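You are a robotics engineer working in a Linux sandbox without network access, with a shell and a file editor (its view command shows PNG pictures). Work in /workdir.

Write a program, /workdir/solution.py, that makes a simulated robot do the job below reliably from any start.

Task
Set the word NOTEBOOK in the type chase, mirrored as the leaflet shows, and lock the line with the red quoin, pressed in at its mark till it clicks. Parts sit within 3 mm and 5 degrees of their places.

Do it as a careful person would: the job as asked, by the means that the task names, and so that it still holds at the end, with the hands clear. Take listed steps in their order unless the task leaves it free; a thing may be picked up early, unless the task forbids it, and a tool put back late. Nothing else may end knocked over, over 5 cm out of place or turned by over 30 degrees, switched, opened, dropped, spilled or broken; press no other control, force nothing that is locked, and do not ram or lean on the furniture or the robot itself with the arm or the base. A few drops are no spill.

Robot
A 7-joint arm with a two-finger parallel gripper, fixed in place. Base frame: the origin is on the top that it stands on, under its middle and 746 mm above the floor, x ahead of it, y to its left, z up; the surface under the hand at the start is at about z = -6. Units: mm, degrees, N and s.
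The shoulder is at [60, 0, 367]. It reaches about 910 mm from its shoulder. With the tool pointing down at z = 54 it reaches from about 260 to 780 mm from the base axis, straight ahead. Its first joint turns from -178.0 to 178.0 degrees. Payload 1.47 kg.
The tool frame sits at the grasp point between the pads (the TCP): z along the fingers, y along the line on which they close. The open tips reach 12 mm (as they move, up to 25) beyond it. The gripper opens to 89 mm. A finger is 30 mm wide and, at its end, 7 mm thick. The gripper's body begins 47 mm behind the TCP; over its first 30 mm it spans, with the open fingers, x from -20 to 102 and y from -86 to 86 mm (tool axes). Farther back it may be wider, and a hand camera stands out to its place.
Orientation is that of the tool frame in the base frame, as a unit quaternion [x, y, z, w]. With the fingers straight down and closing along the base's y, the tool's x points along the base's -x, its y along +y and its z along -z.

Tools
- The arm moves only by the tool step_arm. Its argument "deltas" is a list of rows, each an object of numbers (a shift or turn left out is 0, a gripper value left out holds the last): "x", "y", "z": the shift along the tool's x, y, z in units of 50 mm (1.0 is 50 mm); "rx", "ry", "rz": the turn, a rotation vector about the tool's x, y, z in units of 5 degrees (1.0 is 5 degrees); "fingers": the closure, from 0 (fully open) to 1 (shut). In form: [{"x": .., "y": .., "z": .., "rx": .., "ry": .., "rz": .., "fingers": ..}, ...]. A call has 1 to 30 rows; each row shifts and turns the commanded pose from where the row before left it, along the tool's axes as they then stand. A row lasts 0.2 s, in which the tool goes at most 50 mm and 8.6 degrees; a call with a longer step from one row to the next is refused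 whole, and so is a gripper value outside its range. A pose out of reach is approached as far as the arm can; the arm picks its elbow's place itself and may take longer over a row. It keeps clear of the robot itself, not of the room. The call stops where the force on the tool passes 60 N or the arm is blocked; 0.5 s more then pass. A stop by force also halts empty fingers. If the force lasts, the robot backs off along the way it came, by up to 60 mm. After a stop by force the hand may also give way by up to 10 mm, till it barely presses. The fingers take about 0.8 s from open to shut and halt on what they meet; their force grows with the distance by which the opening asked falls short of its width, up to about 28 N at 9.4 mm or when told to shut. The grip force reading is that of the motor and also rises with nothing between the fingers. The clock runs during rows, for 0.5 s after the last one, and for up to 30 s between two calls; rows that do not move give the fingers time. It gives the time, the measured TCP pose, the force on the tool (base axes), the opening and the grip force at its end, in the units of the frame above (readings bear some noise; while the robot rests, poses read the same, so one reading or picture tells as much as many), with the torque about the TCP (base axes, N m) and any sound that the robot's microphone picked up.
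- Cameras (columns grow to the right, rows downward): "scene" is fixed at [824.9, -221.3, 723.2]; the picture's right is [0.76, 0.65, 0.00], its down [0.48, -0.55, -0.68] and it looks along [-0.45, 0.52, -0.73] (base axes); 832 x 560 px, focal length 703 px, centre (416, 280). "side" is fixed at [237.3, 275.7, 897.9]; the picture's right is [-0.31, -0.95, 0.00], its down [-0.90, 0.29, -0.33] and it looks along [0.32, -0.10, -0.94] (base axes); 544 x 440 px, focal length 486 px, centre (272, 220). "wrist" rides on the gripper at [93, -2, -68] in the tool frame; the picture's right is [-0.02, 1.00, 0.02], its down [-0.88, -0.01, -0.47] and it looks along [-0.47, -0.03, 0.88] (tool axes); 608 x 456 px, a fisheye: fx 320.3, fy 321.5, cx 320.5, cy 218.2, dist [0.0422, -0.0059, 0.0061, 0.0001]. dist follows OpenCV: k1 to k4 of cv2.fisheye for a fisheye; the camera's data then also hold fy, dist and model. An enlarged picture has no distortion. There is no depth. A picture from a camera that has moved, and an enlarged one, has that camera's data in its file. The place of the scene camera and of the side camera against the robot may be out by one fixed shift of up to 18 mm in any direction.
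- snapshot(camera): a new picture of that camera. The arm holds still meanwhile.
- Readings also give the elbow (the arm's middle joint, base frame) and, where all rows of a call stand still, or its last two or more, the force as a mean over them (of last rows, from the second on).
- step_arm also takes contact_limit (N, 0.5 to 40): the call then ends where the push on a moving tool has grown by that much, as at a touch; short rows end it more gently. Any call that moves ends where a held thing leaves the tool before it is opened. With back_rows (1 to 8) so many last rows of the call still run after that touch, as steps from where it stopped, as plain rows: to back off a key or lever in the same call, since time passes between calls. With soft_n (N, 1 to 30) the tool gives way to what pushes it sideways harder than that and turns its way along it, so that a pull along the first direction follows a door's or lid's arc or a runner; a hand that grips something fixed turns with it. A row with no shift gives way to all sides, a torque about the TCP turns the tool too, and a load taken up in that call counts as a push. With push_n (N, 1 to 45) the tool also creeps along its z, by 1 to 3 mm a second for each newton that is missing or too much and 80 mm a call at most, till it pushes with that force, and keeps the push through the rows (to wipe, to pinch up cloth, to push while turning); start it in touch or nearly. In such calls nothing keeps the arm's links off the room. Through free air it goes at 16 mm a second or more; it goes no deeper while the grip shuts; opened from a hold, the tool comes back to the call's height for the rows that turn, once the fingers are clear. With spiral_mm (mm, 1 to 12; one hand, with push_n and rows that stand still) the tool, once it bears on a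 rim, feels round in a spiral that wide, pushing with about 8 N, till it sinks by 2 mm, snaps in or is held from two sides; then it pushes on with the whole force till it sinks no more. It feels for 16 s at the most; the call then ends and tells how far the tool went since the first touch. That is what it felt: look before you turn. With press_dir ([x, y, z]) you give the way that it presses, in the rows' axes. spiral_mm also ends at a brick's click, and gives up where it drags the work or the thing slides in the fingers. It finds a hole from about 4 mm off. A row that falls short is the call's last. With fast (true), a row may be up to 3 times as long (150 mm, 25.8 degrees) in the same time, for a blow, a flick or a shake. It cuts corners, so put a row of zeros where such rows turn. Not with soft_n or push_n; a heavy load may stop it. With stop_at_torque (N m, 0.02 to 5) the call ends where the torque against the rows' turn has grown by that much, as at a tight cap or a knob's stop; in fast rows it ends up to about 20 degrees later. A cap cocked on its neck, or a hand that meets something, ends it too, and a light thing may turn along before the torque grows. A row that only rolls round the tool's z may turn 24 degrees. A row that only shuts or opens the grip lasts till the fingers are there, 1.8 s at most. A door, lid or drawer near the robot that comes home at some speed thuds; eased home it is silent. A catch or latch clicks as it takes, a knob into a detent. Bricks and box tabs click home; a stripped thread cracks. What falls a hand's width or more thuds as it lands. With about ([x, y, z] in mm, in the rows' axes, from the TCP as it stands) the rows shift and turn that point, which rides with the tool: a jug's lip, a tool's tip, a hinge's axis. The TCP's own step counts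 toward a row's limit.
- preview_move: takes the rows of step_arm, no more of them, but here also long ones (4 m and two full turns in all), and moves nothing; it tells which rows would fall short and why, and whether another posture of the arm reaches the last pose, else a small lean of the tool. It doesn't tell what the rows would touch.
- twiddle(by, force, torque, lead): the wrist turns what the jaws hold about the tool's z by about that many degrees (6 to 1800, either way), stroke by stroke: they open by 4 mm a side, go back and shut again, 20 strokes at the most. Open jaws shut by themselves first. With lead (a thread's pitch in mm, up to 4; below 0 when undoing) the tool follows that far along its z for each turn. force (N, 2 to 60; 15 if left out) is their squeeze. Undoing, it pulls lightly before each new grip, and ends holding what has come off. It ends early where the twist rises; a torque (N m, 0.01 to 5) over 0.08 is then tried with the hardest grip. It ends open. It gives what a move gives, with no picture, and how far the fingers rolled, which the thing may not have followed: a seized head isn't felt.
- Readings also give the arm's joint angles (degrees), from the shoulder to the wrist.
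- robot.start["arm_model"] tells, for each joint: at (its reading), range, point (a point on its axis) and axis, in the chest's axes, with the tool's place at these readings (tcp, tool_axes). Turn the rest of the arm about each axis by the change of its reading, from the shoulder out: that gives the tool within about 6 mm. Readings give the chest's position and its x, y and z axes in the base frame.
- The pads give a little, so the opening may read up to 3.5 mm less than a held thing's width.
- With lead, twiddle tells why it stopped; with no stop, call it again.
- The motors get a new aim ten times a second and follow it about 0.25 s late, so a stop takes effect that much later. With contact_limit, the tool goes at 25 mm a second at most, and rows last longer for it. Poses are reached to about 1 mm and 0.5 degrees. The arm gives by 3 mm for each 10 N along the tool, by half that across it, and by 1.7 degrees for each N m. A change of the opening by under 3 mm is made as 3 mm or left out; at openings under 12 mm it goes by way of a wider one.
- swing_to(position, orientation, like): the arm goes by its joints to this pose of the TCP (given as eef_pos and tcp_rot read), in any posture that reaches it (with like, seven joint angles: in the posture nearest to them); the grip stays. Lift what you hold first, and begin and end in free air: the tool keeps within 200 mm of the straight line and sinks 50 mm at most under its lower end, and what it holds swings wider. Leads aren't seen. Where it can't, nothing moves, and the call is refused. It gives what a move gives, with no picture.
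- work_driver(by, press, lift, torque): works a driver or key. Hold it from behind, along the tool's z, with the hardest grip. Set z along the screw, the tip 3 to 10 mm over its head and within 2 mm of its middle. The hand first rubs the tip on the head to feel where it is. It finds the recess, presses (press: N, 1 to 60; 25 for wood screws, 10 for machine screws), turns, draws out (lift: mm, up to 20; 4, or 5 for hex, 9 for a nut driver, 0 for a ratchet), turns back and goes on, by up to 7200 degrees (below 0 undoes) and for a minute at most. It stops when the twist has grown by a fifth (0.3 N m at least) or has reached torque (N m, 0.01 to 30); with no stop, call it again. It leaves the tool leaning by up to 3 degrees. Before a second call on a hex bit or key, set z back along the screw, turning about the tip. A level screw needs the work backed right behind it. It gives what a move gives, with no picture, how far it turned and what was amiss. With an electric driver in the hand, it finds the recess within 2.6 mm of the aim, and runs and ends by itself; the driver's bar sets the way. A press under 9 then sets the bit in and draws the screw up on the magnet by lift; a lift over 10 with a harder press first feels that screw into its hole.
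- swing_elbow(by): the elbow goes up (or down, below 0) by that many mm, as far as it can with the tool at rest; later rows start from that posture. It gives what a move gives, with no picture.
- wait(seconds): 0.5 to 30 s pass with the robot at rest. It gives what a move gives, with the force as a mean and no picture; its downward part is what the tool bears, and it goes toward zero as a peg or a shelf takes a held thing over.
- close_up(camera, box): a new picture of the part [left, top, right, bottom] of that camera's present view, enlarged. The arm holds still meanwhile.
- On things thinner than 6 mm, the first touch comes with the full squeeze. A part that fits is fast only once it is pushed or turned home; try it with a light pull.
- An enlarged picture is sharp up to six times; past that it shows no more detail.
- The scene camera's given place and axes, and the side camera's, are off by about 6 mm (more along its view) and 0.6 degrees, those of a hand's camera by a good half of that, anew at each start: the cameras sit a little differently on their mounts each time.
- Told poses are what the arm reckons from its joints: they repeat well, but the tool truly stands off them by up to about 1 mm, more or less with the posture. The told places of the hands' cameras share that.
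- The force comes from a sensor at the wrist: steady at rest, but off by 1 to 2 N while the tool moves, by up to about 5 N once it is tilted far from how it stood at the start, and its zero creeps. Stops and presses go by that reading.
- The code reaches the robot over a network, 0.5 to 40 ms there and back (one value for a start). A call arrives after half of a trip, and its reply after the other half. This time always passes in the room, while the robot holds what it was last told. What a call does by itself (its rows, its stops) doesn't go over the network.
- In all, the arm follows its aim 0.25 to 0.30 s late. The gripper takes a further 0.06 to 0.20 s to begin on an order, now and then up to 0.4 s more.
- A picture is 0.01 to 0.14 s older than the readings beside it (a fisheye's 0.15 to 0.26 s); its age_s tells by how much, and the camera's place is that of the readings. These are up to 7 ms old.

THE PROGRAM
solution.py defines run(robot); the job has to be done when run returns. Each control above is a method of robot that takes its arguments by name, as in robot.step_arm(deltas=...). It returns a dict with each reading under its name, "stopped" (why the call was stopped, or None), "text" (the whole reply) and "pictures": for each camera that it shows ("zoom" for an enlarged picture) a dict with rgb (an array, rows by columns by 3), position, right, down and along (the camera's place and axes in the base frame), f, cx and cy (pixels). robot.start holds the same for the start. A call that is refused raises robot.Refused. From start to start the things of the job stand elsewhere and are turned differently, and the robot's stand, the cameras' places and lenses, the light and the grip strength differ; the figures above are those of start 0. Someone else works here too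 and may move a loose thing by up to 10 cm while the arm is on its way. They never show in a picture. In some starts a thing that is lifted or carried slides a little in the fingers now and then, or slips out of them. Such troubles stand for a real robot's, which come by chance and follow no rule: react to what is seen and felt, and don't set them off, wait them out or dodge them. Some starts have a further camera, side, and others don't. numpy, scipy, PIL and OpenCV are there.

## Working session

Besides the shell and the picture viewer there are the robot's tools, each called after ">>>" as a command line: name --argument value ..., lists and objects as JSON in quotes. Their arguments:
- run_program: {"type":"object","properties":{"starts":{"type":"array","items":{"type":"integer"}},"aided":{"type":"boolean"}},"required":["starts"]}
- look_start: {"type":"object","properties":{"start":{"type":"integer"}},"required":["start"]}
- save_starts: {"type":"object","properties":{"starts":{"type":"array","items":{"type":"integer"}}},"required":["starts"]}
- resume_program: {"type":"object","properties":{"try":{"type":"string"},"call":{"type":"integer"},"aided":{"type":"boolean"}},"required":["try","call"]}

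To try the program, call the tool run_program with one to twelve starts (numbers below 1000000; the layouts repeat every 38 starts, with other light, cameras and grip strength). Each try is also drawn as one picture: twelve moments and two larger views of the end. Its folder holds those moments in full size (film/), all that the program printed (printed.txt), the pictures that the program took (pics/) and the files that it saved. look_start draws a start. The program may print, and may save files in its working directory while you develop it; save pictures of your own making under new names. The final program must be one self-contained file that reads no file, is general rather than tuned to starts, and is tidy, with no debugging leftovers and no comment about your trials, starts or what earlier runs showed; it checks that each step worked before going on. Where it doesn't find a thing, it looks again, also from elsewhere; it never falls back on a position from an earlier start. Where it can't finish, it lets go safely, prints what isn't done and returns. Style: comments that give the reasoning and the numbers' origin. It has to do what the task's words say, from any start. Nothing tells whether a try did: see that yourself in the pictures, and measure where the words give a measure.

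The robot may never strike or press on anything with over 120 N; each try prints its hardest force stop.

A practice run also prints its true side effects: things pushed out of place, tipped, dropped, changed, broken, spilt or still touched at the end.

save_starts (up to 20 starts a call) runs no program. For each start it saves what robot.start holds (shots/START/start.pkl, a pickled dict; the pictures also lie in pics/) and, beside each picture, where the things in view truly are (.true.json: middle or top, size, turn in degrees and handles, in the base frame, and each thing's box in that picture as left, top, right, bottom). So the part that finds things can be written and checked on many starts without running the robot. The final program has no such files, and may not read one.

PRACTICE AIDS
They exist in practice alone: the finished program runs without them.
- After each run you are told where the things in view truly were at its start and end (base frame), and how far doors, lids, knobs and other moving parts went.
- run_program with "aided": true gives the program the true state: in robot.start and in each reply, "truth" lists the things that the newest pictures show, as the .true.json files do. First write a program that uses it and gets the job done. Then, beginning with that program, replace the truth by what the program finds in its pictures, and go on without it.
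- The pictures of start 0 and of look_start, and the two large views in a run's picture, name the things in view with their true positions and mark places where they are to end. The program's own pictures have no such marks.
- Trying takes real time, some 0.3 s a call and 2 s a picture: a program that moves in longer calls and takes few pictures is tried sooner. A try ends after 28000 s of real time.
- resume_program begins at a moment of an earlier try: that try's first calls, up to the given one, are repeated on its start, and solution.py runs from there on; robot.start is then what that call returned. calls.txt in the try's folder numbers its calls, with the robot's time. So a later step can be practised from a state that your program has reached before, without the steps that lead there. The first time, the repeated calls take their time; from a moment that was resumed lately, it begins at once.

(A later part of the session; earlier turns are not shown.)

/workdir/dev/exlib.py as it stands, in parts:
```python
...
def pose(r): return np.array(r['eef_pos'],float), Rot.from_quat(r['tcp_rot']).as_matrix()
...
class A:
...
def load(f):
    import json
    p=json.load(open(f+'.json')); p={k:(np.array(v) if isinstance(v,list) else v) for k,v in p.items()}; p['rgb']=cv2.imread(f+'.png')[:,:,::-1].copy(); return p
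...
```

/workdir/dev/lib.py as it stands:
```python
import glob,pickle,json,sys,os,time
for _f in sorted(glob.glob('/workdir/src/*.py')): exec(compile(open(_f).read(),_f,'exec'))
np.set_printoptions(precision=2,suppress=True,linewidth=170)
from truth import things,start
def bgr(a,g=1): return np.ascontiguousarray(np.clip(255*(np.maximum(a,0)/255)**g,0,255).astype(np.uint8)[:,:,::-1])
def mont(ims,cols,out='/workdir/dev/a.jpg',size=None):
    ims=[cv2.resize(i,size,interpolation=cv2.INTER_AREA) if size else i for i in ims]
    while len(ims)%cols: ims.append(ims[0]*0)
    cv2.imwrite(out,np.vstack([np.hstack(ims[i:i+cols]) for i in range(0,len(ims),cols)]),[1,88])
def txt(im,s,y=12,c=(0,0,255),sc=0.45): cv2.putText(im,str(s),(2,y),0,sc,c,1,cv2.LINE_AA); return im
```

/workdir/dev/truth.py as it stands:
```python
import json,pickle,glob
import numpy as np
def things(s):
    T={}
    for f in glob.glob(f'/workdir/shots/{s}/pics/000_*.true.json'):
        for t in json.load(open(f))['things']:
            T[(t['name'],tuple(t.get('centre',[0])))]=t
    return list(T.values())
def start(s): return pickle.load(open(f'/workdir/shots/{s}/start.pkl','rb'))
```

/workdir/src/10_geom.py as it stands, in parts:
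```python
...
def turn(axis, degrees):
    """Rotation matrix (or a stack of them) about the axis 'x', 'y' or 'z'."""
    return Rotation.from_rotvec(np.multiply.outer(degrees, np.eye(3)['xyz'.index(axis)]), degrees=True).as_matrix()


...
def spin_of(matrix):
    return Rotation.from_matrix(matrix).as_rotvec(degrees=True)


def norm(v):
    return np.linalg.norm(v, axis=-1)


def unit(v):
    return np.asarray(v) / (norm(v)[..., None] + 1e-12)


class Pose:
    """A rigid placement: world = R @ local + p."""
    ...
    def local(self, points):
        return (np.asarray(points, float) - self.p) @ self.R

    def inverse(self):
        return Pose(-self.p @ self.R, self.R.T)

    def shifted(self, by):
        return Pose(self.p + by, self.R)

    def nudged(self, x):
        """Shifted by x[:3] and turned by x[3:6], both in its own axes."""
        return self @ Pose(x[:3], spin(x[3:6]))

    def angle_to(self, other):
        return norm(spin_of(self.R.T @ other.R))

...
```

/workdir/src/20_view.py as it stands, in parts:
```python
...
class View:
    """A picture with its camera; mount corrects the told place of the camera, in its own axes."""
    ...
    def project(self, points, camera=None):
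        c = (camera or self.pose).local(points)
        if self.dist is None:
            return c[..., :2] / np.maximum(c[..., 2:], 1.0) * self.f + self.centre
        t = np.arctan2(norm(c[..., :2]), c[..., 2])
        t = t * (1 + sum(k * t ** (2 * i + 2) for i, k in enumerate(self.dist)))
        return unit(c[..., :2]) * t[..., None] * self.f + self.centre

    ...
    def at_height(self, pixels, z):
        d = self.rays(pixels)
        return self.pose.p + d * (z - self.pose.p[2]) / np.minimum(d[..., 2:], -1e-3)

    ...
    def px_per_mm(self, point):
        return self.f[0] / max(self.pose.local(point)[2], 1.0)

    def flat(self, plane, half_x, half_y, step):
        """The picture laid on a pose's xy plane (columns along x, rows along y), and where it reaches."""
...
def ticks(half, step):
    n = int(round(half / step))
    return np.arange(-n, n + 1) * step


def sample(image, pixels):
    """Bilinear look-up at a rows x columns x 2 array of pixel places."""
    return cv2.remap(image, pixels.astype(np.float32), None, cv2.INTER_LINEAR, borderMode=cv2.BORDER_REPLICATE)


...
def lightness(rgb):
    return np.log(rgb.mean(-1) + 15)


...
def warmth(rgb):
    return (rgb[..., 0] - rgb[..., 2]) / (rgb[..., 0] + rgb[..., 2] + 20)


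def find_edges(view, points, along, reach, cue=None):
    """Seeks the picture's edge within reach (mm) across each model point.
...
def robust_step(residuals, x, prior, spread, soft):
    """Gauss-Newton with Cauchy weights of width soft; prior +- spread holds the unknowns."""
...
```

```bash
cd /workdir/dev; cat > mchase2.py <<'E'
from lib import *
S=pickle.load(open('../runs/007_start0/shots.pkl','rb'))
for a,b in zip(S,S[1:]):
    if a[0]=='early':
        g=[cv2.cvtColor(View(s[1]).flat(Pose([465,186,20]),100,60,.25)[0],cv2.COLOR_RGB2GRAY) for s in (a,b)]; print(np.array(cv2.phaseCorrelate(*g)[0])*.25,end=' ')
V=[View(s[1]) for s in S if s[0]=='chase']; Q=[s[4] for s in S if s[0]=='chase']; TT=[Pose(*s[2]) for s in S if s[0]=='chase']
lin=lambda c:c.mean(-1)/100
red=lambda c:(c[...,0]-c[...,1])/100
base=Pose([465,186,28],turn('z',-5))
def model(d):
    return [(outline(-d[0],d[0],-d[1],d[1],0,1e3),lin),(outline(*d[2:6],d[11],1e3),red),(outline(*d[6:11],1e3),lin)]
def outline(x0,x1,y0,y1,z,p):
    c=np.array([[x0,y0,z],[x1,y0,z],[x1,y1,z],[x0,y1,z]]); P=[];A=[]
    for a,b,n in zip(c,np.roll(c,-1,0),(24,8,24,8)):
        P.append(a+np.outer(np.arange(1,n+1)/(n+1),b-a)); A.append(np.tile(unit(b-a),(n,1)))
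    return np.vstack(P),np.vstack(A)
n=len(V)
x=np.r_[np.zeros(12),92.3,20.8,-79,-64.3,-20,-14.6,-52.3,52.3,-41.8,-28,-23.3,0.2,np.zeros(6*n)]; prior=x.copy()
spread=np.r_[3,3,3,.3,.3,.3,20,20,20,.1,.1,5,np.ones(11)*5,0.1,np.tile([.1,.1,.1,.03,.03,.03],n)]
cam=lambda i,x:V[i].told.nudged(x[:6]+x[24+6*i:30+6*i])
for reach in (5,4,3,2,1.5,1,1,1):
    ch=base.nudged(x[6:12]); E=[]
    for i,v in enumerate(V):
        v.pose=cam(i,x); e=[find_edges(v,ch(P),A@ch.R.T,reach,c) for (P,A),c in model(x[12:])]; E.append([np.concatenate(a) for a in zip(*e)])
    def res(x,sp=False):
        P=base.nudged(x[6:12])(np.vstack([m[0][0] for m in model(x[12:])]))
        o=[(((v.project(P,cam(i,x))-f)*n).sum(1)/v.px_per_mm(base.p))[s>0.08] for i,(v,(f,n,s)) in enumerate(zip(V,E))]
        return o if sp else np.concatenate(o)
    x=robust_step(res,x,prior,spread,reach*0.4)
print(np.median(abs(res(x))),x[:24])
for i,r in enumerate(res(x,True)):
    a=V[i].told.nudged(x[:6]); e=cam(i,x)@a.inverse()
    print(i,np.median(abs(r)).round(2),'at tcp',e(TT[i].p)-TT[i].p,'at chase',e(base.p)-base.p,spin_of(e.R),Q[i])
ch=base.nudged(x[6:12]); print(ch.p,ch.yaw)
pickle.dump((x,ch.p,ch.R),open('cal0.pkl','wb'))
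mont([bgr(s[1]['rgb']) for s in S if s[0]=='leaf'][1:]+[bgr(s[1]['rgb']) for s in S if 'quoin' in s[0]],3,size=(500,500))
E
python3 mchase2.py
```

```text
[ 0.05 -0.16] [-0.12 -0.29] [ 0.08 -0.  ] [0.05 0.09] [-0.48  0.22] [0.39 0.1 ] [ 0.69 -0.65] 0.05701553440496654 [  3.04  -2.53  -0.39  -0.11   0.1   -0.02  -0.08  -1.37   0.22  -0.04   0.    -0.42  91.74  20.7  -78.29 -63.75 -19.64 -14.45 -51.86  51.98 -41.57 -26.91 -22.99   0.41]
0 0.05 at tcp [ 0.05  0.04 -0.03] at chase [ 0.06  0.06 -0.03] [ 0.01 -0.    0.01] [27.4, 10.4, 0.0, 134.5, -0.3, 35.3, -132.5]
1 0.08 at tcp [ 0.13  0.06 -0.12] at chase [ 0.2   0.13 -0.13] [ 0.03 -0.03  0.02] [28.8, 13.9, -2.6, 129.5, 1.2, 36.6, -65.0]
2 0.04 at tcp [0.01 0.05 0.03] at chase [0.01 0.07 0.03] [ 0.01  0.   -0.01] [23.1, 13.6, -0.4, 130.1, 0.3, 36.3, 12.5]
3 0.04 at tcp [ 0.06 -0.06 -0.02] at chase [ 0.09 -0.09 -0.02] [-0.01 -0.02  0.  ] [25.3, 9.0, -2.6, 136.7, 0.6, 34.1, 102.2]
4 0.07 at tcp [ 0.1  -0.09  0.01] at chase [ 0.16 -0.13  0.03] [-0.02 -0.02  0.01] [42.1, 22.5, -0.7, 118.4, -28.0, 57.9, 140.5]
5 0.05 at tcp [-0.09  0.1   0.06] at chase [-0.14  0.15  0.05] [ 0.02  0.02 -0.  ] [23.6, 1.5, -1.6, 152.3, -90.5, 10.3, 110.3]
6 0.05 at tcp [ 0.01  0.16 -0.06] at chase [ 0.03  0.23 -0.07] [ 0.02 -0.01 -0.02] [19.7, 35.2, 0.5, 96.5, 3.4, 67.9, 8.3]
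7 0.04 at tcp [-0.09 -0.09  0.13] at chase [-0.15 -0.14  0.18] [-0.02  0.04  0.01] [18.0, 28.5, 0.4, 114.1, -0.2, 37.3, 18.6]
8 0.05 at tcp [ 0.01 -0.07 -0.02] at chase [ 0.02 -0.12 -0.01] [-0.02 -0.   -0.01] [26.8, 3.7, 4.4, 152.5, -0.6, 23.8, 31.9]
9 0.07 at tcp [-0.13  0.05  0.18] at chase [-0.36  0.1   0.25] [ 0.01  0.06 -0.01] [19.8, 10.8, 0.1, 115.2, 0.0, 54.0, 20.0]
10 0.06 at tcp [-0.06 -0.   -0.05] at chase [-0.08 -0.03 -0.04] [-0.01  0.01  0.  ] [18.5, 25.0, 0.1, 116.2, 0.4, 38.7, 108.3]
11 0.05 at tcp [-0.07 -0.   -0.03] at chase [-0.09  0.01 -0.05] [-0.    0.01  0.01] [27.7, -1.0, 4.4, 153.8, 0.3, 27.3, 121.9]
12 0.1 at tcp [ 0.03 -0.05 -0.01] at chase [ 0.04 -0.08 -0.02] [-0.   -0.01  0.01] [17.5, 28.9, 2.5, 109.8, -1.7, 41.3, -69.0]
13 0.08 at tcp [-0.    0.03 -0.07] at chase [-0.01  0.08 -0.08] [0.02 0.   0.  ] [27.1, 3.1, 5.7, 148.5, -0.4, 28.4, -56.8]
[464.81 184.64  28.22] -5.418316650508738
```

View /workdir/dev/a.jpg

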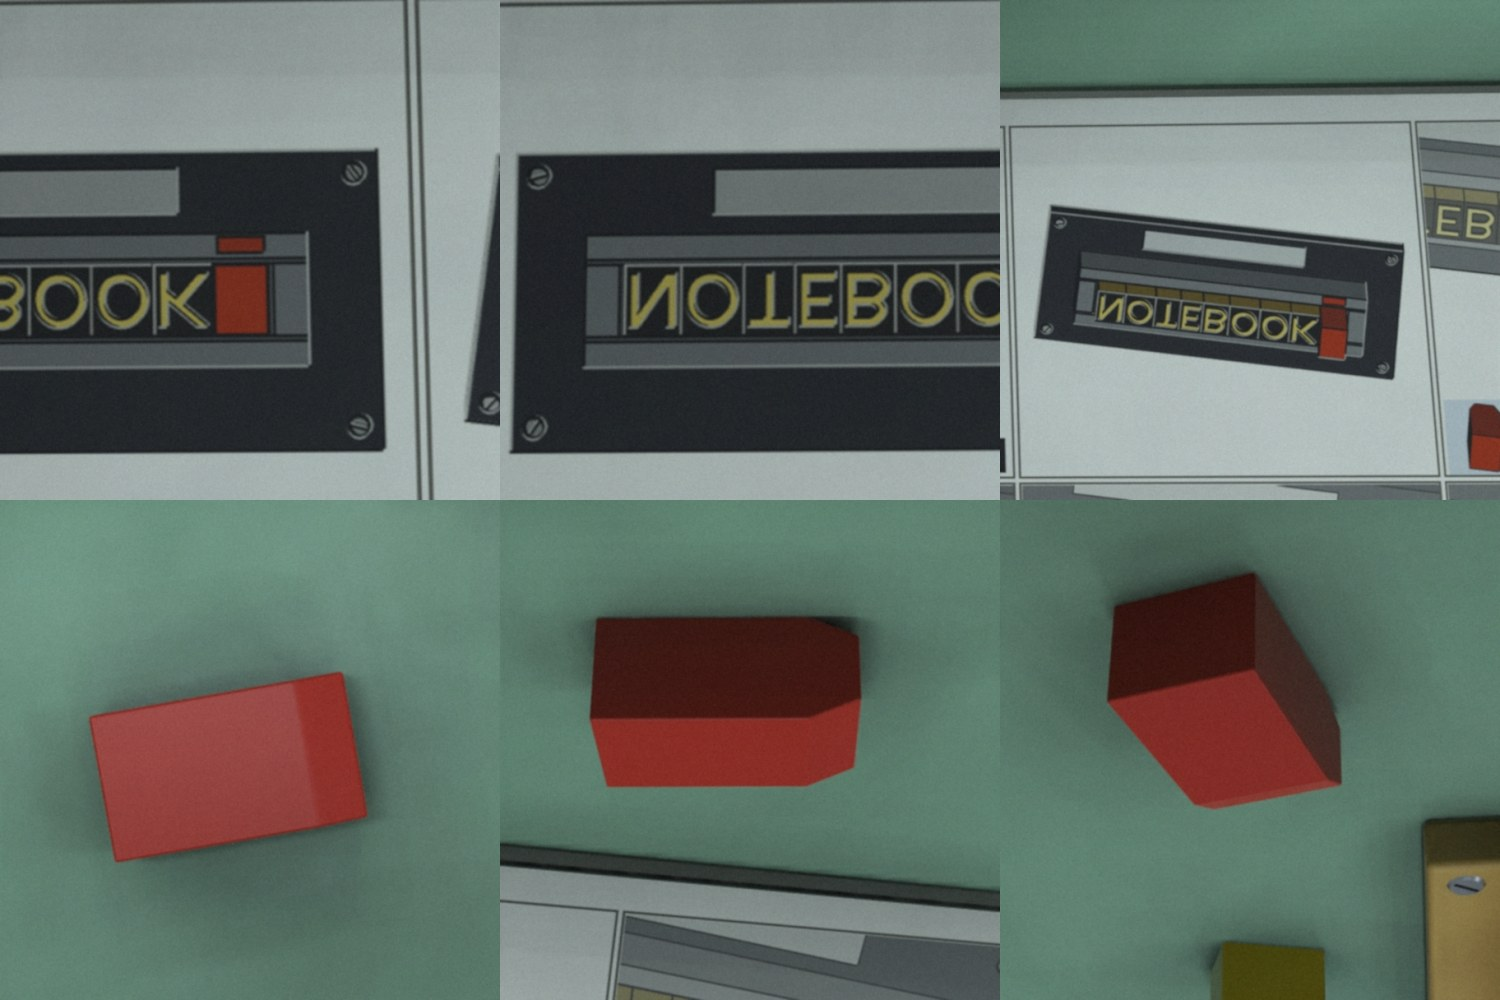

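```bash
cd /workdir/dev; cat > glyph0.py <<'E'
from lib import *
S=pickle.load(open('../runs/007_start0/shots.pkl','rb')); x=pickle.load(open('cal0.pkl','rb'))[0]; s=1.037
T=things(0); ims=[]; seen=set()
for sh in S:
    if not sh[0].startswith('letter') or sh[0][7] in seen: continue
    seen.add(sh[0][7]); v=View(sh[1],x[:6]); c=v.at_height(v.size/2,20); t=min(T,key=lambda t:norm(t['centre']-c))
    pl=Pose([*t['centre'][:2],t['foot_top_z'][1]+0.4],turn('z',t['yaw']))
    f=v.flat(pl,13*s,13*s,s/14)[0][::-1]
    m=((f[...,0]+f[...,1])>0.65*np.percentile(f[...,0]+f[...,1],99))&(warmth(f)>0.1)
    n,lab,st,_=cv2.connectedComponentsWithStats(m.astype(np.uint8)); k=1+np.argmax([(lab[70:-70,90:-90]==i).sum() for i in range(1,n)])
    x0,y0,w,h,_=st[k]; cx,cy=x0+(w-1)/2,y0+(h-1)/2
    cs,_=cv2.findContours((lab==k).astype(np.uint8),cv2.RETR_LIST,cv2.CHAIN_APPROX_NONE)
    print(t['name'],t['size'],round(w/14,1),round(h/14,1),[np.round((cv2.approxPolyDP(c,4,True)[:,0]-[cx,cy])/[14,-14],1).tolist() for c in cs if len(c)>50])
    im=bgr(f); ims.append(txt(im,pl.local(v.pose.p).round()))
mont(ims,5,size=(300,300))
import collections
W=collections.defaultdict(list)
for i in range(38):
    T=things(i); q=[t for t in T if 'quoin' in t['name']][0]
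    L=[t for t in T if t['name'][:6]=='letter' and t['name'][7] in 'notebk']
    sc=(sum(q['size'])+L[0]['size'][1]+L[0]['size'][2])/(16+20.8+36+21.2+23.3)
    W['s'].append([sc])
    for t in L+[q]: W[t['name']].append(np.array(t['size'])/sc)
for k,v in W.items(): print(k,np.mean(v,0),np.min(v,0),np.max(v,0))
E
python3 glyph0.py
```

```text
letter n type [18.0, 22.0, 24.0] 14.2 16.6 [[[-6.9, 8.3], [-7.1, -8.1], [-4.0, -8.1], [4.4, 3.9], [4.4, -8.1], [6.9, -8.3], [7.1, 8.1], [4.1, 8.1], [-4.3, -3.8], [-4.3, 8.1]]]
letter o type [19.0, 22.0, 24.0] 15.6 16.5 [[[-0.4, 5.6], [0.9, 5.6], [3.1, 4.6], [4.2, 3.4], [5.1, 0.9], [4.9, -1.7], [3.9, -3.7], [2.5, -4.9], [0.6, -5.6], [-1.0, -5.5], [-3.1, -4.4], [-4.5, -2.6], [-5.1, -0.9], [-4.9, 1.8], [-3.8, 3.8], [-2.3, 5.0]], [[-0.7, 8.2], [-3.7, 7.2], [-5.8, 5.5], [-7.4, 2.5], [-7.7, -1.3], [-7.1, -3.4], [-5.1, -6.3], [-1.9, -8.0], [0.8, -8.2], [2.8, -7.7], [5.7, -5.6], [7.5, -2.4], [7.7, 1.4], [6.5, 4.6], [5.0, 6.4], [1.6, 8.1]]]
letter e type [14.0, 22.0, 24.0] 11.0 16.7 [[[-5.2, 8.3], [-5.3, 5.8], [2.8, 5.5], [2.7, 1.6], [-3.7, 1.5], [-3.7, -1.0], [2.7, -1.0], [2.6, -5.6], [-5.3, -5.5], [-5.5, -8.0], [5.2, -8.2], [5.5, 8.2]]]
letter b type [17.0, 22.0, 24.0] 13.4 16.6 [[[-3.9, -2.5], [-3.0, -1.5], [-1.6, -0.9], [3.9, -0.9], [3.9, -5.5], [-2.3, -5.4], [-3.8, -4.1]], [[-2.8, 4.3], [-0.9, 5.6], [3.7, 5.6], [3.9, 1.8], [-1.5, 2.0], [-2.7, 3.0]], [[-3.4, 7.4], [-4.6, 6.3], [-5.4, 4.7], [-5.4, 2.7], [-4.4, 0.7], [-5.6, -0.3], [-6.5, -2.0], [-6.6, -4.1], [-6.1, -5.4], [-4.5, -7.1], [-2.3, -8.1], [6.4, -8.3], [6.6, 8.1], [-0.5, 8.3]]]
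letter k type [18.0, 22.0, 24.0] 15.0 16.7 [[[7.3, 8.2], [4.8, 8.2], [4.8, 0.7], [-4.0, 8.1], [-7.4, 8.2], [-7.2, 7.2], [-0.1, 1.2], [-7.2, -7.2], [-7.3, -8.2], [-4.7, -8.2], [1.9, -0.7], [4.8, -2.9], [4.9, -8.2], [7.5, -8.1]]]
letter l type [13.0, 21.0, 22.0] 9.7 15.8 [[[4.7, 7.9], [2.3, 7.8], [2.2, -5.2], [-4.6, -5.2], [-4.8, -7.7], [4.7, -7.7]]]
letter d type [20.0, 21.0, 23.0] 16.6 16.0 [[[-4.6, 2.9], [-3.1, 4.2], [-0.5, 5.2], [5.6, 5.4], [5.6, -5.3], [-0.2, -5.2], [-3.3, -4.0], [-5.1, -2.2], [-5.6, -0.8], [-5.6, 1.2]], [[-5.9, 5.2], [-7.4, 3.2], [-8.3, 0.1], [-7.9, -2.2], [-5.9, -5.2], [-4.3, -6.4], [-0.9, -7.7], [8.1, -7.9], [8.1, 7.9], [-0.5, 7.8], [-3.4, 6.9]]]
letter a type [20.0, 22.0, 22.0] 16.4 16.6 [[[0.1, 4.8], [2.8, -1.7], [-2.5, -1.9]], [[-1.2, 8.3], [-8.2, -8.0], [-5.4, -8.1], [-3.6, -4.4], [4.0, -4.7], [5.5, -8.2], [8.1, -8.3], [1.7, 8.1]]]
letter p type [14.0, 21.0, 24.0] 11.1 15.7 [[[-2.7, 4.0], [-0.9, 5.3], [2.9, 5.3], [3.0, 0.4], [-0.4, 0.2], [-1.9, 0.7], [-3.0, 2.2]], [[-2.9, 7.2], [-4.4, 6.0], [-5.4, 4.1], [-5.4, 1.6], [-4.9, 0.4], [-3.7, -1.1], [-2.0, -2.0], [2.8, -2.3], [2.9, -7.8], [5.3, -7.8], [5.5, 7.7], [-0.9, 7.8]]]
s [0.99] [0.93] [1.07]
letter n type [16.97 21.28 23.39] [16.32 20.88 23.04] [17.59 21.58 23.86]
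letter o type [18.59 21.28 23.39] [17.96 20.88 23.04] [19.05 21.58 23.86]
letter t type [15.5  21.28 23.39] [14.79 20.88 23.04] [15.91 21.58 23.86]
letter e type [13.74 21.28 23.39] [13.26 20.88 23.04] [14.28 21.58 23.86]
letter b type [16.22 21.28 23.39] [15.64 20.88 23.04] [16.76 21.58 23.86]
letter k type [17.72 21.28 23.39] [17.22 20.88 23.04] [18.29 21.58 23.86]
locking quoin [15.96 20.72 35.96] [15.64 20.26 35.51] [16.35 21.15 36.66]
```

View /workdir/dev/a.jpg

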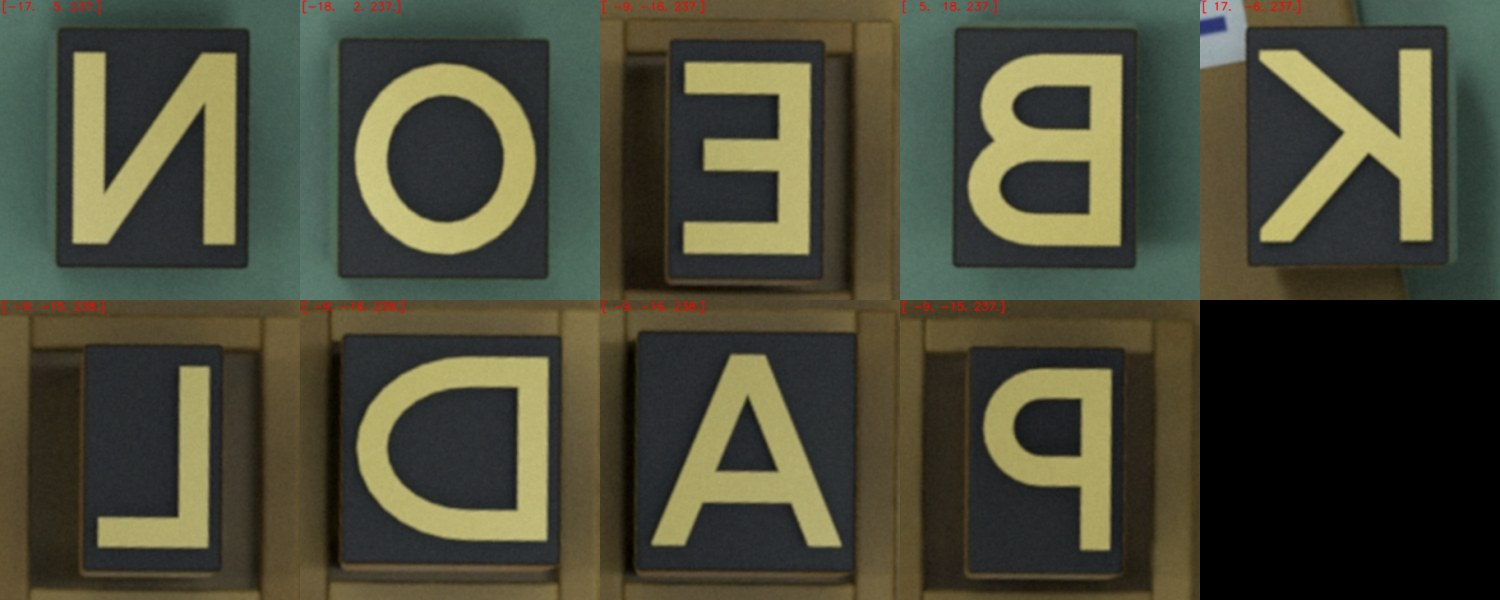

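```bash
cd /workdir; cat > src/30_chase.py <<'E'
# ------------------------------------------------------------------ the chase

# The chase's frame: origin in the middle of the rails' top, x toward the end where the line
# begins, y away from the label. Lengths are measured in calibrated close-ups and given for the
# size at which the type is 60 pt (21.2 mm); chase, type and quoin share one scale factor.
FRAME = (88.5, 20.0)                    # half length and half width over the rails
CHANNEL = (76.5, 11.0)                  # the same between the walls
CHANNEL_DEPTH = 11.0
PLATE = (110.0, 45.0)
PLATE_DEPTH, TABLE_DEPTH = 22.4, 32.6   # under the rails' top
LABEL = (-50.0, 50.0, -40.0, -26.0, -22.15)
MARK = (-75.5, -61.5, -18.95, -13.95, 0.35)


def spot_chase(view, around, half):
    """Best match (score, pose) of a dark plate with a pale label between two wooden trays."""
    step, radius = 4.0, 190
    rgb, seen = view.flat(Pose([*around[:2], 5.0]), half + radius, half + radius, step)
    layers = [np.where(seen, c, np.median(c)).astype(np.float32) for c in (lightness(rgb), warmth(rgb))]
    X, Y = np.meshgrid(ticks(radius, step), ticks(radius, step))
    n = len(X) // 2
    best = (-1.0, None)
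    for yaw in range(0, 360, 6):
        x, y, _ = np.moveaxis(np.dstack([X, Y, 0 * X]) @ turn('z', yaw), -1, 0)
        plate = (abs(x) < PLATE[0]) & (abs(y) < PLATE[1])
        rails = (abs(x) < FRAME[0]) & (abs(y) < FRAME[1])
        label = (abs(x) < LABEL[1]) & (y > LABEL[2]) & (y < LABEL[3])
        trays = (abs(x) > 135) & (abs(y) < 60)
        score = (correlate(layers[0], 1.5 * label + 0.4 * rails - plate, (abs(x) < 135) & (abs(y) < 75)) * 0.7
                 + correlate(layers[1], 1.0 * trays, (abs(x) < 175) & (abs(y) < 75)) * 0.3)
        _, top, _, (col, row) = cv2.minMaxLoc(score * seen[n:-n, n:-n])
        if top > best[0]:
            grid = ticks(half + radius, step)[n:]
            best = (top, Pose([around[0] + grid[col], around[1] + grid[row], 5.0 + PLATE_DEPTH], turn('z', yaw)))
    return best


def correlate(image, pattern, window, floor=0.03):
    """Normalised correlation inside a window; contrast under floor counts as none."""
    window = (window / window.sum()).astype(np.float32)
    pattern = pattern - (pattern * window).sum()
    pattern = (pattern * window / np.sqrt((pattern ** 2 * window).sum())).astype(np.float32)
    image = image - image.mean()
    mean, square = (cv2.matchTemplate(i, window, cv2.TM_CCORR) for i in (image, image ** 2))
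    return cv2.matchTemplate(image, pattern, cv2.TM_CCORR) / np.sqrt(np.maximum(square - mean ** 2, 0) + floor ** 2)


def chase_outlines():
    """The chase's sharpest outlines, each with the cue that is higher inside it."""
    def bright(rgb):
        return rgb.mean(-1) / 100

    def red(rgb):
        return (rgb[..., 0] - rgb[..., 1]) / 100

    return [(*outline(-FRAME[0], FRAME[0], -FRAME[1], FRAME[1], 0, 5), bright),
            (*outline(*LABEL, 4), bright), (*outline(*MARK, 2), red)]


def snap_chase(view, chase):
    """Pulls a rough pose onto the outlines in one picture, by a search over shift, turn and size."""
    parts = chase_outlines()
    cues = [cv2.GaussianBlur(cue(view.rgb), (0, 0), 1.0) for _, _, cue in parts]
    shifts = np.array(list(itertools.product(ticks(12, 1.5), ticks(12, 1.5), [0]))) @ chase.R.T
    best = (-np.inf, None, None)
    for yaw, scale in itertools.product(ticks(6, 1), 1 + ticks(0.12, 0.02)):
        pose = chase.nudged([0, 0, 0, 0, 0, yaw])
        score = 0
        for (points, along, _), cue in zip(parts, cues):
            inner, outer = (sample(cue, view.project(pose(points * scale + side * np.cross(along, UP)) + shifts[:, None]))
                            for side in (-1.5, 1.5))
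            score = score + np.clip(inner - outer, -0.5, 0.5).mean(1)
        if score.max() > best[0]:
            best = (score.max(), pose.shifted(shifts[score.argmax()]), scale)
    return best[1:]


def fit_chase(views, rough):
    """Chase pose, its scale and the wrist camera's mount error, from views at differing wrist turns.

    Also gives the share of the outlines that the pictures bear out within 0.4 mm.
    """
    parts = chase_outlines()
    model = np.vstack([points for points, _, _ in parts])

    def edges(view, pose, scale, reach):
        found = [find_edges(view, pose(points * scale), along @ pose.R.T, reach, cue) for points, along, cue in parts]
        return [np.concatenate(column) for column in zip(*found)]

    def placed(x):
        return rough.nudged([*x[6:9], 0, 0, x[9]]), 1 + x[10]

    def camera(i, x):
        return views[i].told.nudged(x[:6] + x[11 + 6 * i:17 + 6 * i])

    def residuals(x):
        pose, scale = placed(x)
        return np.concatenate([((v.project(pose(model * scale), camera(i, x)) - at) * normal).sum(1)[size > 0.06]
                               / v.px_per_mm(pose.p) for i, (v, (at, normal, size)) in enumerate(zip(views, found))])

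    # Unknowns: mount (told to be off by about 3 mm and 0.3 degrees), chase x, y, z, yaw and
    # scale, and for each view the little by which the arm stands off its told pose.
    spread = np.r_[3, 3, 3, 0.3, 0.3, 0.3, 30, 30, 30, 10, 0.1, np.tile([0.1] * 3 + [0.03] * 3, len(views))]
    x = np.zeros(len(spread))
    found = [edges(view, *snap_chase(view, rough), 2.5) for view in views]
    for reach in (None, 2.5, 1.5, 1.0, 1.0):
        if reach:
            found = [edges(view, *placed(x), reach) for view in views]
        for _ in range(2):
            x = robust_step(residuals, x, 0 * x, spread, 0.4 * (reach or 4))
        for i, view in enumerate(views):
            view.pose = camera(i, x)
    return *placed(x), x[:6], (abs(residuals(x)) < 0.4).sum() / (len(model) * len(views))


E
cd dev; cat > t_spot.py <<'E'
from lib import *
out={}
for s in sorted(map(int,os.listdir('../shots'))):
    st=start(s); t=time.time()
    r={c:spot_chase(View(p),[330,0],520) for c,p in st['pictures'].items()}
    b=max(r.values(),key=lambda a:a[0])[1]
    if norm(r['wrist'][1].p-b.p)<40: b=r['wrist'][1]
    T=things(s); out[s]=(b.p,b.R); g={t['name'][7:9]:b.local(t['centre'])[:2].round() for t in T}
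    L=[(b.local(t['centre'])[:2].round(),round(t['yaw']-b.yaw),round(b.local(t['centre'])[1]-t['size'][1]/2)) for t in T if t['name']=='leaflet']
    print(s,b.p[:2],round(b.yaw),' '.join(f'{c[:2]}{a[0]:.2f}{"" if norm(a[1].p-b.p)<40 and a[1].angle_to(b)<15 else "X"}' for c,a in r.items()),*L,g.get('d '),g.get('p '))
pickle.dump(out,open('spots.pkl','wb')); print(time.time()-t)
P=np.array([Pose(*out[s]).local(t['centre']) for s in out for t in things(s) if t['name'][0:3]!='lea']); print(P.min(0),P.max(0))
E
python3 t_spot.py | sed 's/array//g'
```

```text
0 [458. 180.] -6 sc0.59 wr0.59 si0.45X (([ 16., 303.]), 1, 212) [-162.   65.] [222.   6.]
1 [430.  60.] -18 sc0.62 wr0.51 si0.49X (([-117.,  265.]), 20, 176) [-164.   37.] None
2 [ 386. -240.] -42 sc0.63 wr0.50 si0.47 (([ 50., 287.]), -1, 189) [-166.   68.] [214.  -3.]
3 [458. 168.] -6 sc0.61 wr0.56 si0.52 (([-46., 288.]), 1, 193) [-166.   62.] [215.  -2.]
4 [406. 280.] 6 sc0.67 wr0.62 si0.58 [-168.   68.] [210.  -1.]
5 [466. 192.] 0 sc0.57 wr0.54 si0.41X [-159.   67.] [222. -11.]
6 [490. 128.] 0 sc0.58 wr0.67 si0.57 None None
7 [474. 156.] 6 sc0.56 wr0.40 si0.49X (([  6., 296.]), 0, 204) [-159.   67.] [220. -11.]
8 [438. 144.] -6 sc0.63 wr0.55 si0.49X (([ -1., 283.]), 5, 191) [-160.   45.] None
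9 [ 398. -216.] -42 sc0.62 wr0.65 si0.54 None None
10 [450. 208.] -6 sc0.57 wr0.52 si0.47X (([-75., 223.]), -1, 132) [-164.   54.] [223.   8.]
11 [474. 192.] 0 sc0.53 wr0.54 si0.45X None [212.  -7.]
12 [414. 192.] 0 sc0.70 wr0.54 si0.47 [-165.   78.] [211. -14.]
13 [414.  44.] -6 sc0.51 wr0.46X si0.49X (([-104.,  303.]), 1, 208) [-181.   77.] [200.  14.]
14 [ 310. -384.] -84 sc0.63 wr0.51 si0.51 [-172.   66.] [211.   6.]
15 [ 526. -144.] -42 sc0.70 wr0.76 si0.64 [-167.   75.] None
16 [ 402. -136.] -36 sc0.65 wr0.60 si0.46X [-161.   70.] [216. -17.]
17 [462. -64.] -42 sc0.67 wr0.56 si0.49X None None
18 [450. 212.] 0 sc0.66 wr0.64 si0.55 (([-49., 270.]), 4, 180) [-166.   63.] [218.  13.]
19 [450. 116.] 0 sc0.61 wr0.58 si0.48X (([ 11., 283.]), -2, 180) [-163.   67.] [217. -10.]
20 [ 350. -192.] -48 sc0.54 wr0.58 si0.46X (([-50., 269.]), -4, 178) [-167.   68.] [216.   8.]
21 [386. 124.] 0 sc0.65 wr0.64 si0.52 (([ -3., 271.]), 3, 172) [-158.   59.] [225.   1.]
22 [406. 216.] -6 sc0.69 wr0.39 si0.37X (([ -5., 289.]), -2, 187) [-166.   68.] [214.  -3.]
23 [442. 292.] 6 sc0.52 wr0.57 si0.43X [-162.   64.] None
24 [ 470. -132.] -48 sc0.67 wr0.68 si0.55 (([-53., 258.]), 10, 164) [-169.   56.] [215.   1.]
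25 [362. 296.] 0 sc0.68 wr0.44 si0.51 None [214.  16.]
26 [482. 172.] 6 sc0.54 wr0.58 si0.47 None None
27 [446. 228.] -6 sc0.65 wr0.59 si0.46 [-169.   58.] [215.   9.]
28 [402. 264.] 6 sc0.57 wr0.61 si0.46X (([ 12., 288.]), -8, 196) [-157.   79.] None
29 [474. 184.] -6 sc0.72 wr0.66 si0.50 [-167.   58.] [216.   7.]
30 [402. 176.] -6 sc0.63 wr0.60 si0.45 None [220.  12.]
31 [502. 136.] -6 sc0.69 wr0.56 si0.53 (([ 82., 276.]), 8, 181) [-170.   55.] [214.   9.]
32 [458. 292.] 0 sc0.65 wr0.57 si0.56 [-171.   48.] [214.   0.]
33 [414. 224.] 0 sc0.67 wr0.44 si0.52 [-164.   54.] [221.   6.]
34 [458. 292.] 0 sc0.52 wr0.64 si0.46X (([-36., 290.]), 0, 201) [-158.   56.] None
35 [398. 168.] 6 sc0.65 wr0.48 si0.44X [-159.   72.] [221.  -9.]
36 [ 294. -340.] -90 sc0.73 wr0.39X si0.58 (([ 39., 277.]), 0, 182) [-142.   62.] None
37 [394. -96.] -36 sc0.43 wr0.53 si0.48X None [211.  -3.]
38 [462. 192.] -6 sc0.56 wr0.45X si0.42X (([ 14., 291.]), 1, 200) [-164.   53.] [219.  -6.]
39 [434.  68.] -6 sc0.56 wr0.59 si0.42X (([-62., 275.]), 8, 186) [-156.   62.] None
40 [ 378. -236.] -42 sc0.55 wr0.60 si0.42 [-158.   71.] [222.  -0.]
41 [446. 164.] -6 sc0.57 wr0.70 si0.56 (([-35., 293.]), 1, 198) [-155.   67.] None
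42 [394. 284.] 6 sc0.69 wr0.69 si0.47X (([ 44., 285.]), -1, 190) [-156.   63.] None
44 [490. 136.] 0 sc0.64 wr0.46 si0.49X (([ 11., 288.]), -3, 186) [-160.   70.] [218. -15.]
51 [398.  68.] 174 sc0.63X wr0.65 si0.47X (([  86., -281.]), -179, -375) [163. -55.] None
76 [454. 184.] -6 sc0.71 wr0.65 si0.44X (([ 21., 300.]), 1, 209) [-157.   62.] [226.   3.]
77 [442.  60.] -6 sc0.69 wr0.64 si0.49 [-165.   69.] [216.   1.]
78 [ 386. -236.] -42 sc0.64 wr0.53 si0.51X (([ 52., 284.]), -1, 187) [-164.   65.] None
1001 [390.  76.] -6 sc0.51 wr0.61 si0.47X (([-77., 273.]), 1, 179) [-154.   48.] None
1002 [ 306. -400.] -84 sc0.61 wr0.42X si0.56 (([ -4., 288.]), 4, 194) [-188.   72.] None
1.1903815269470215
[-320.3  -226.72  -29.4 ] [364.   248.91  -5.4 ]
```

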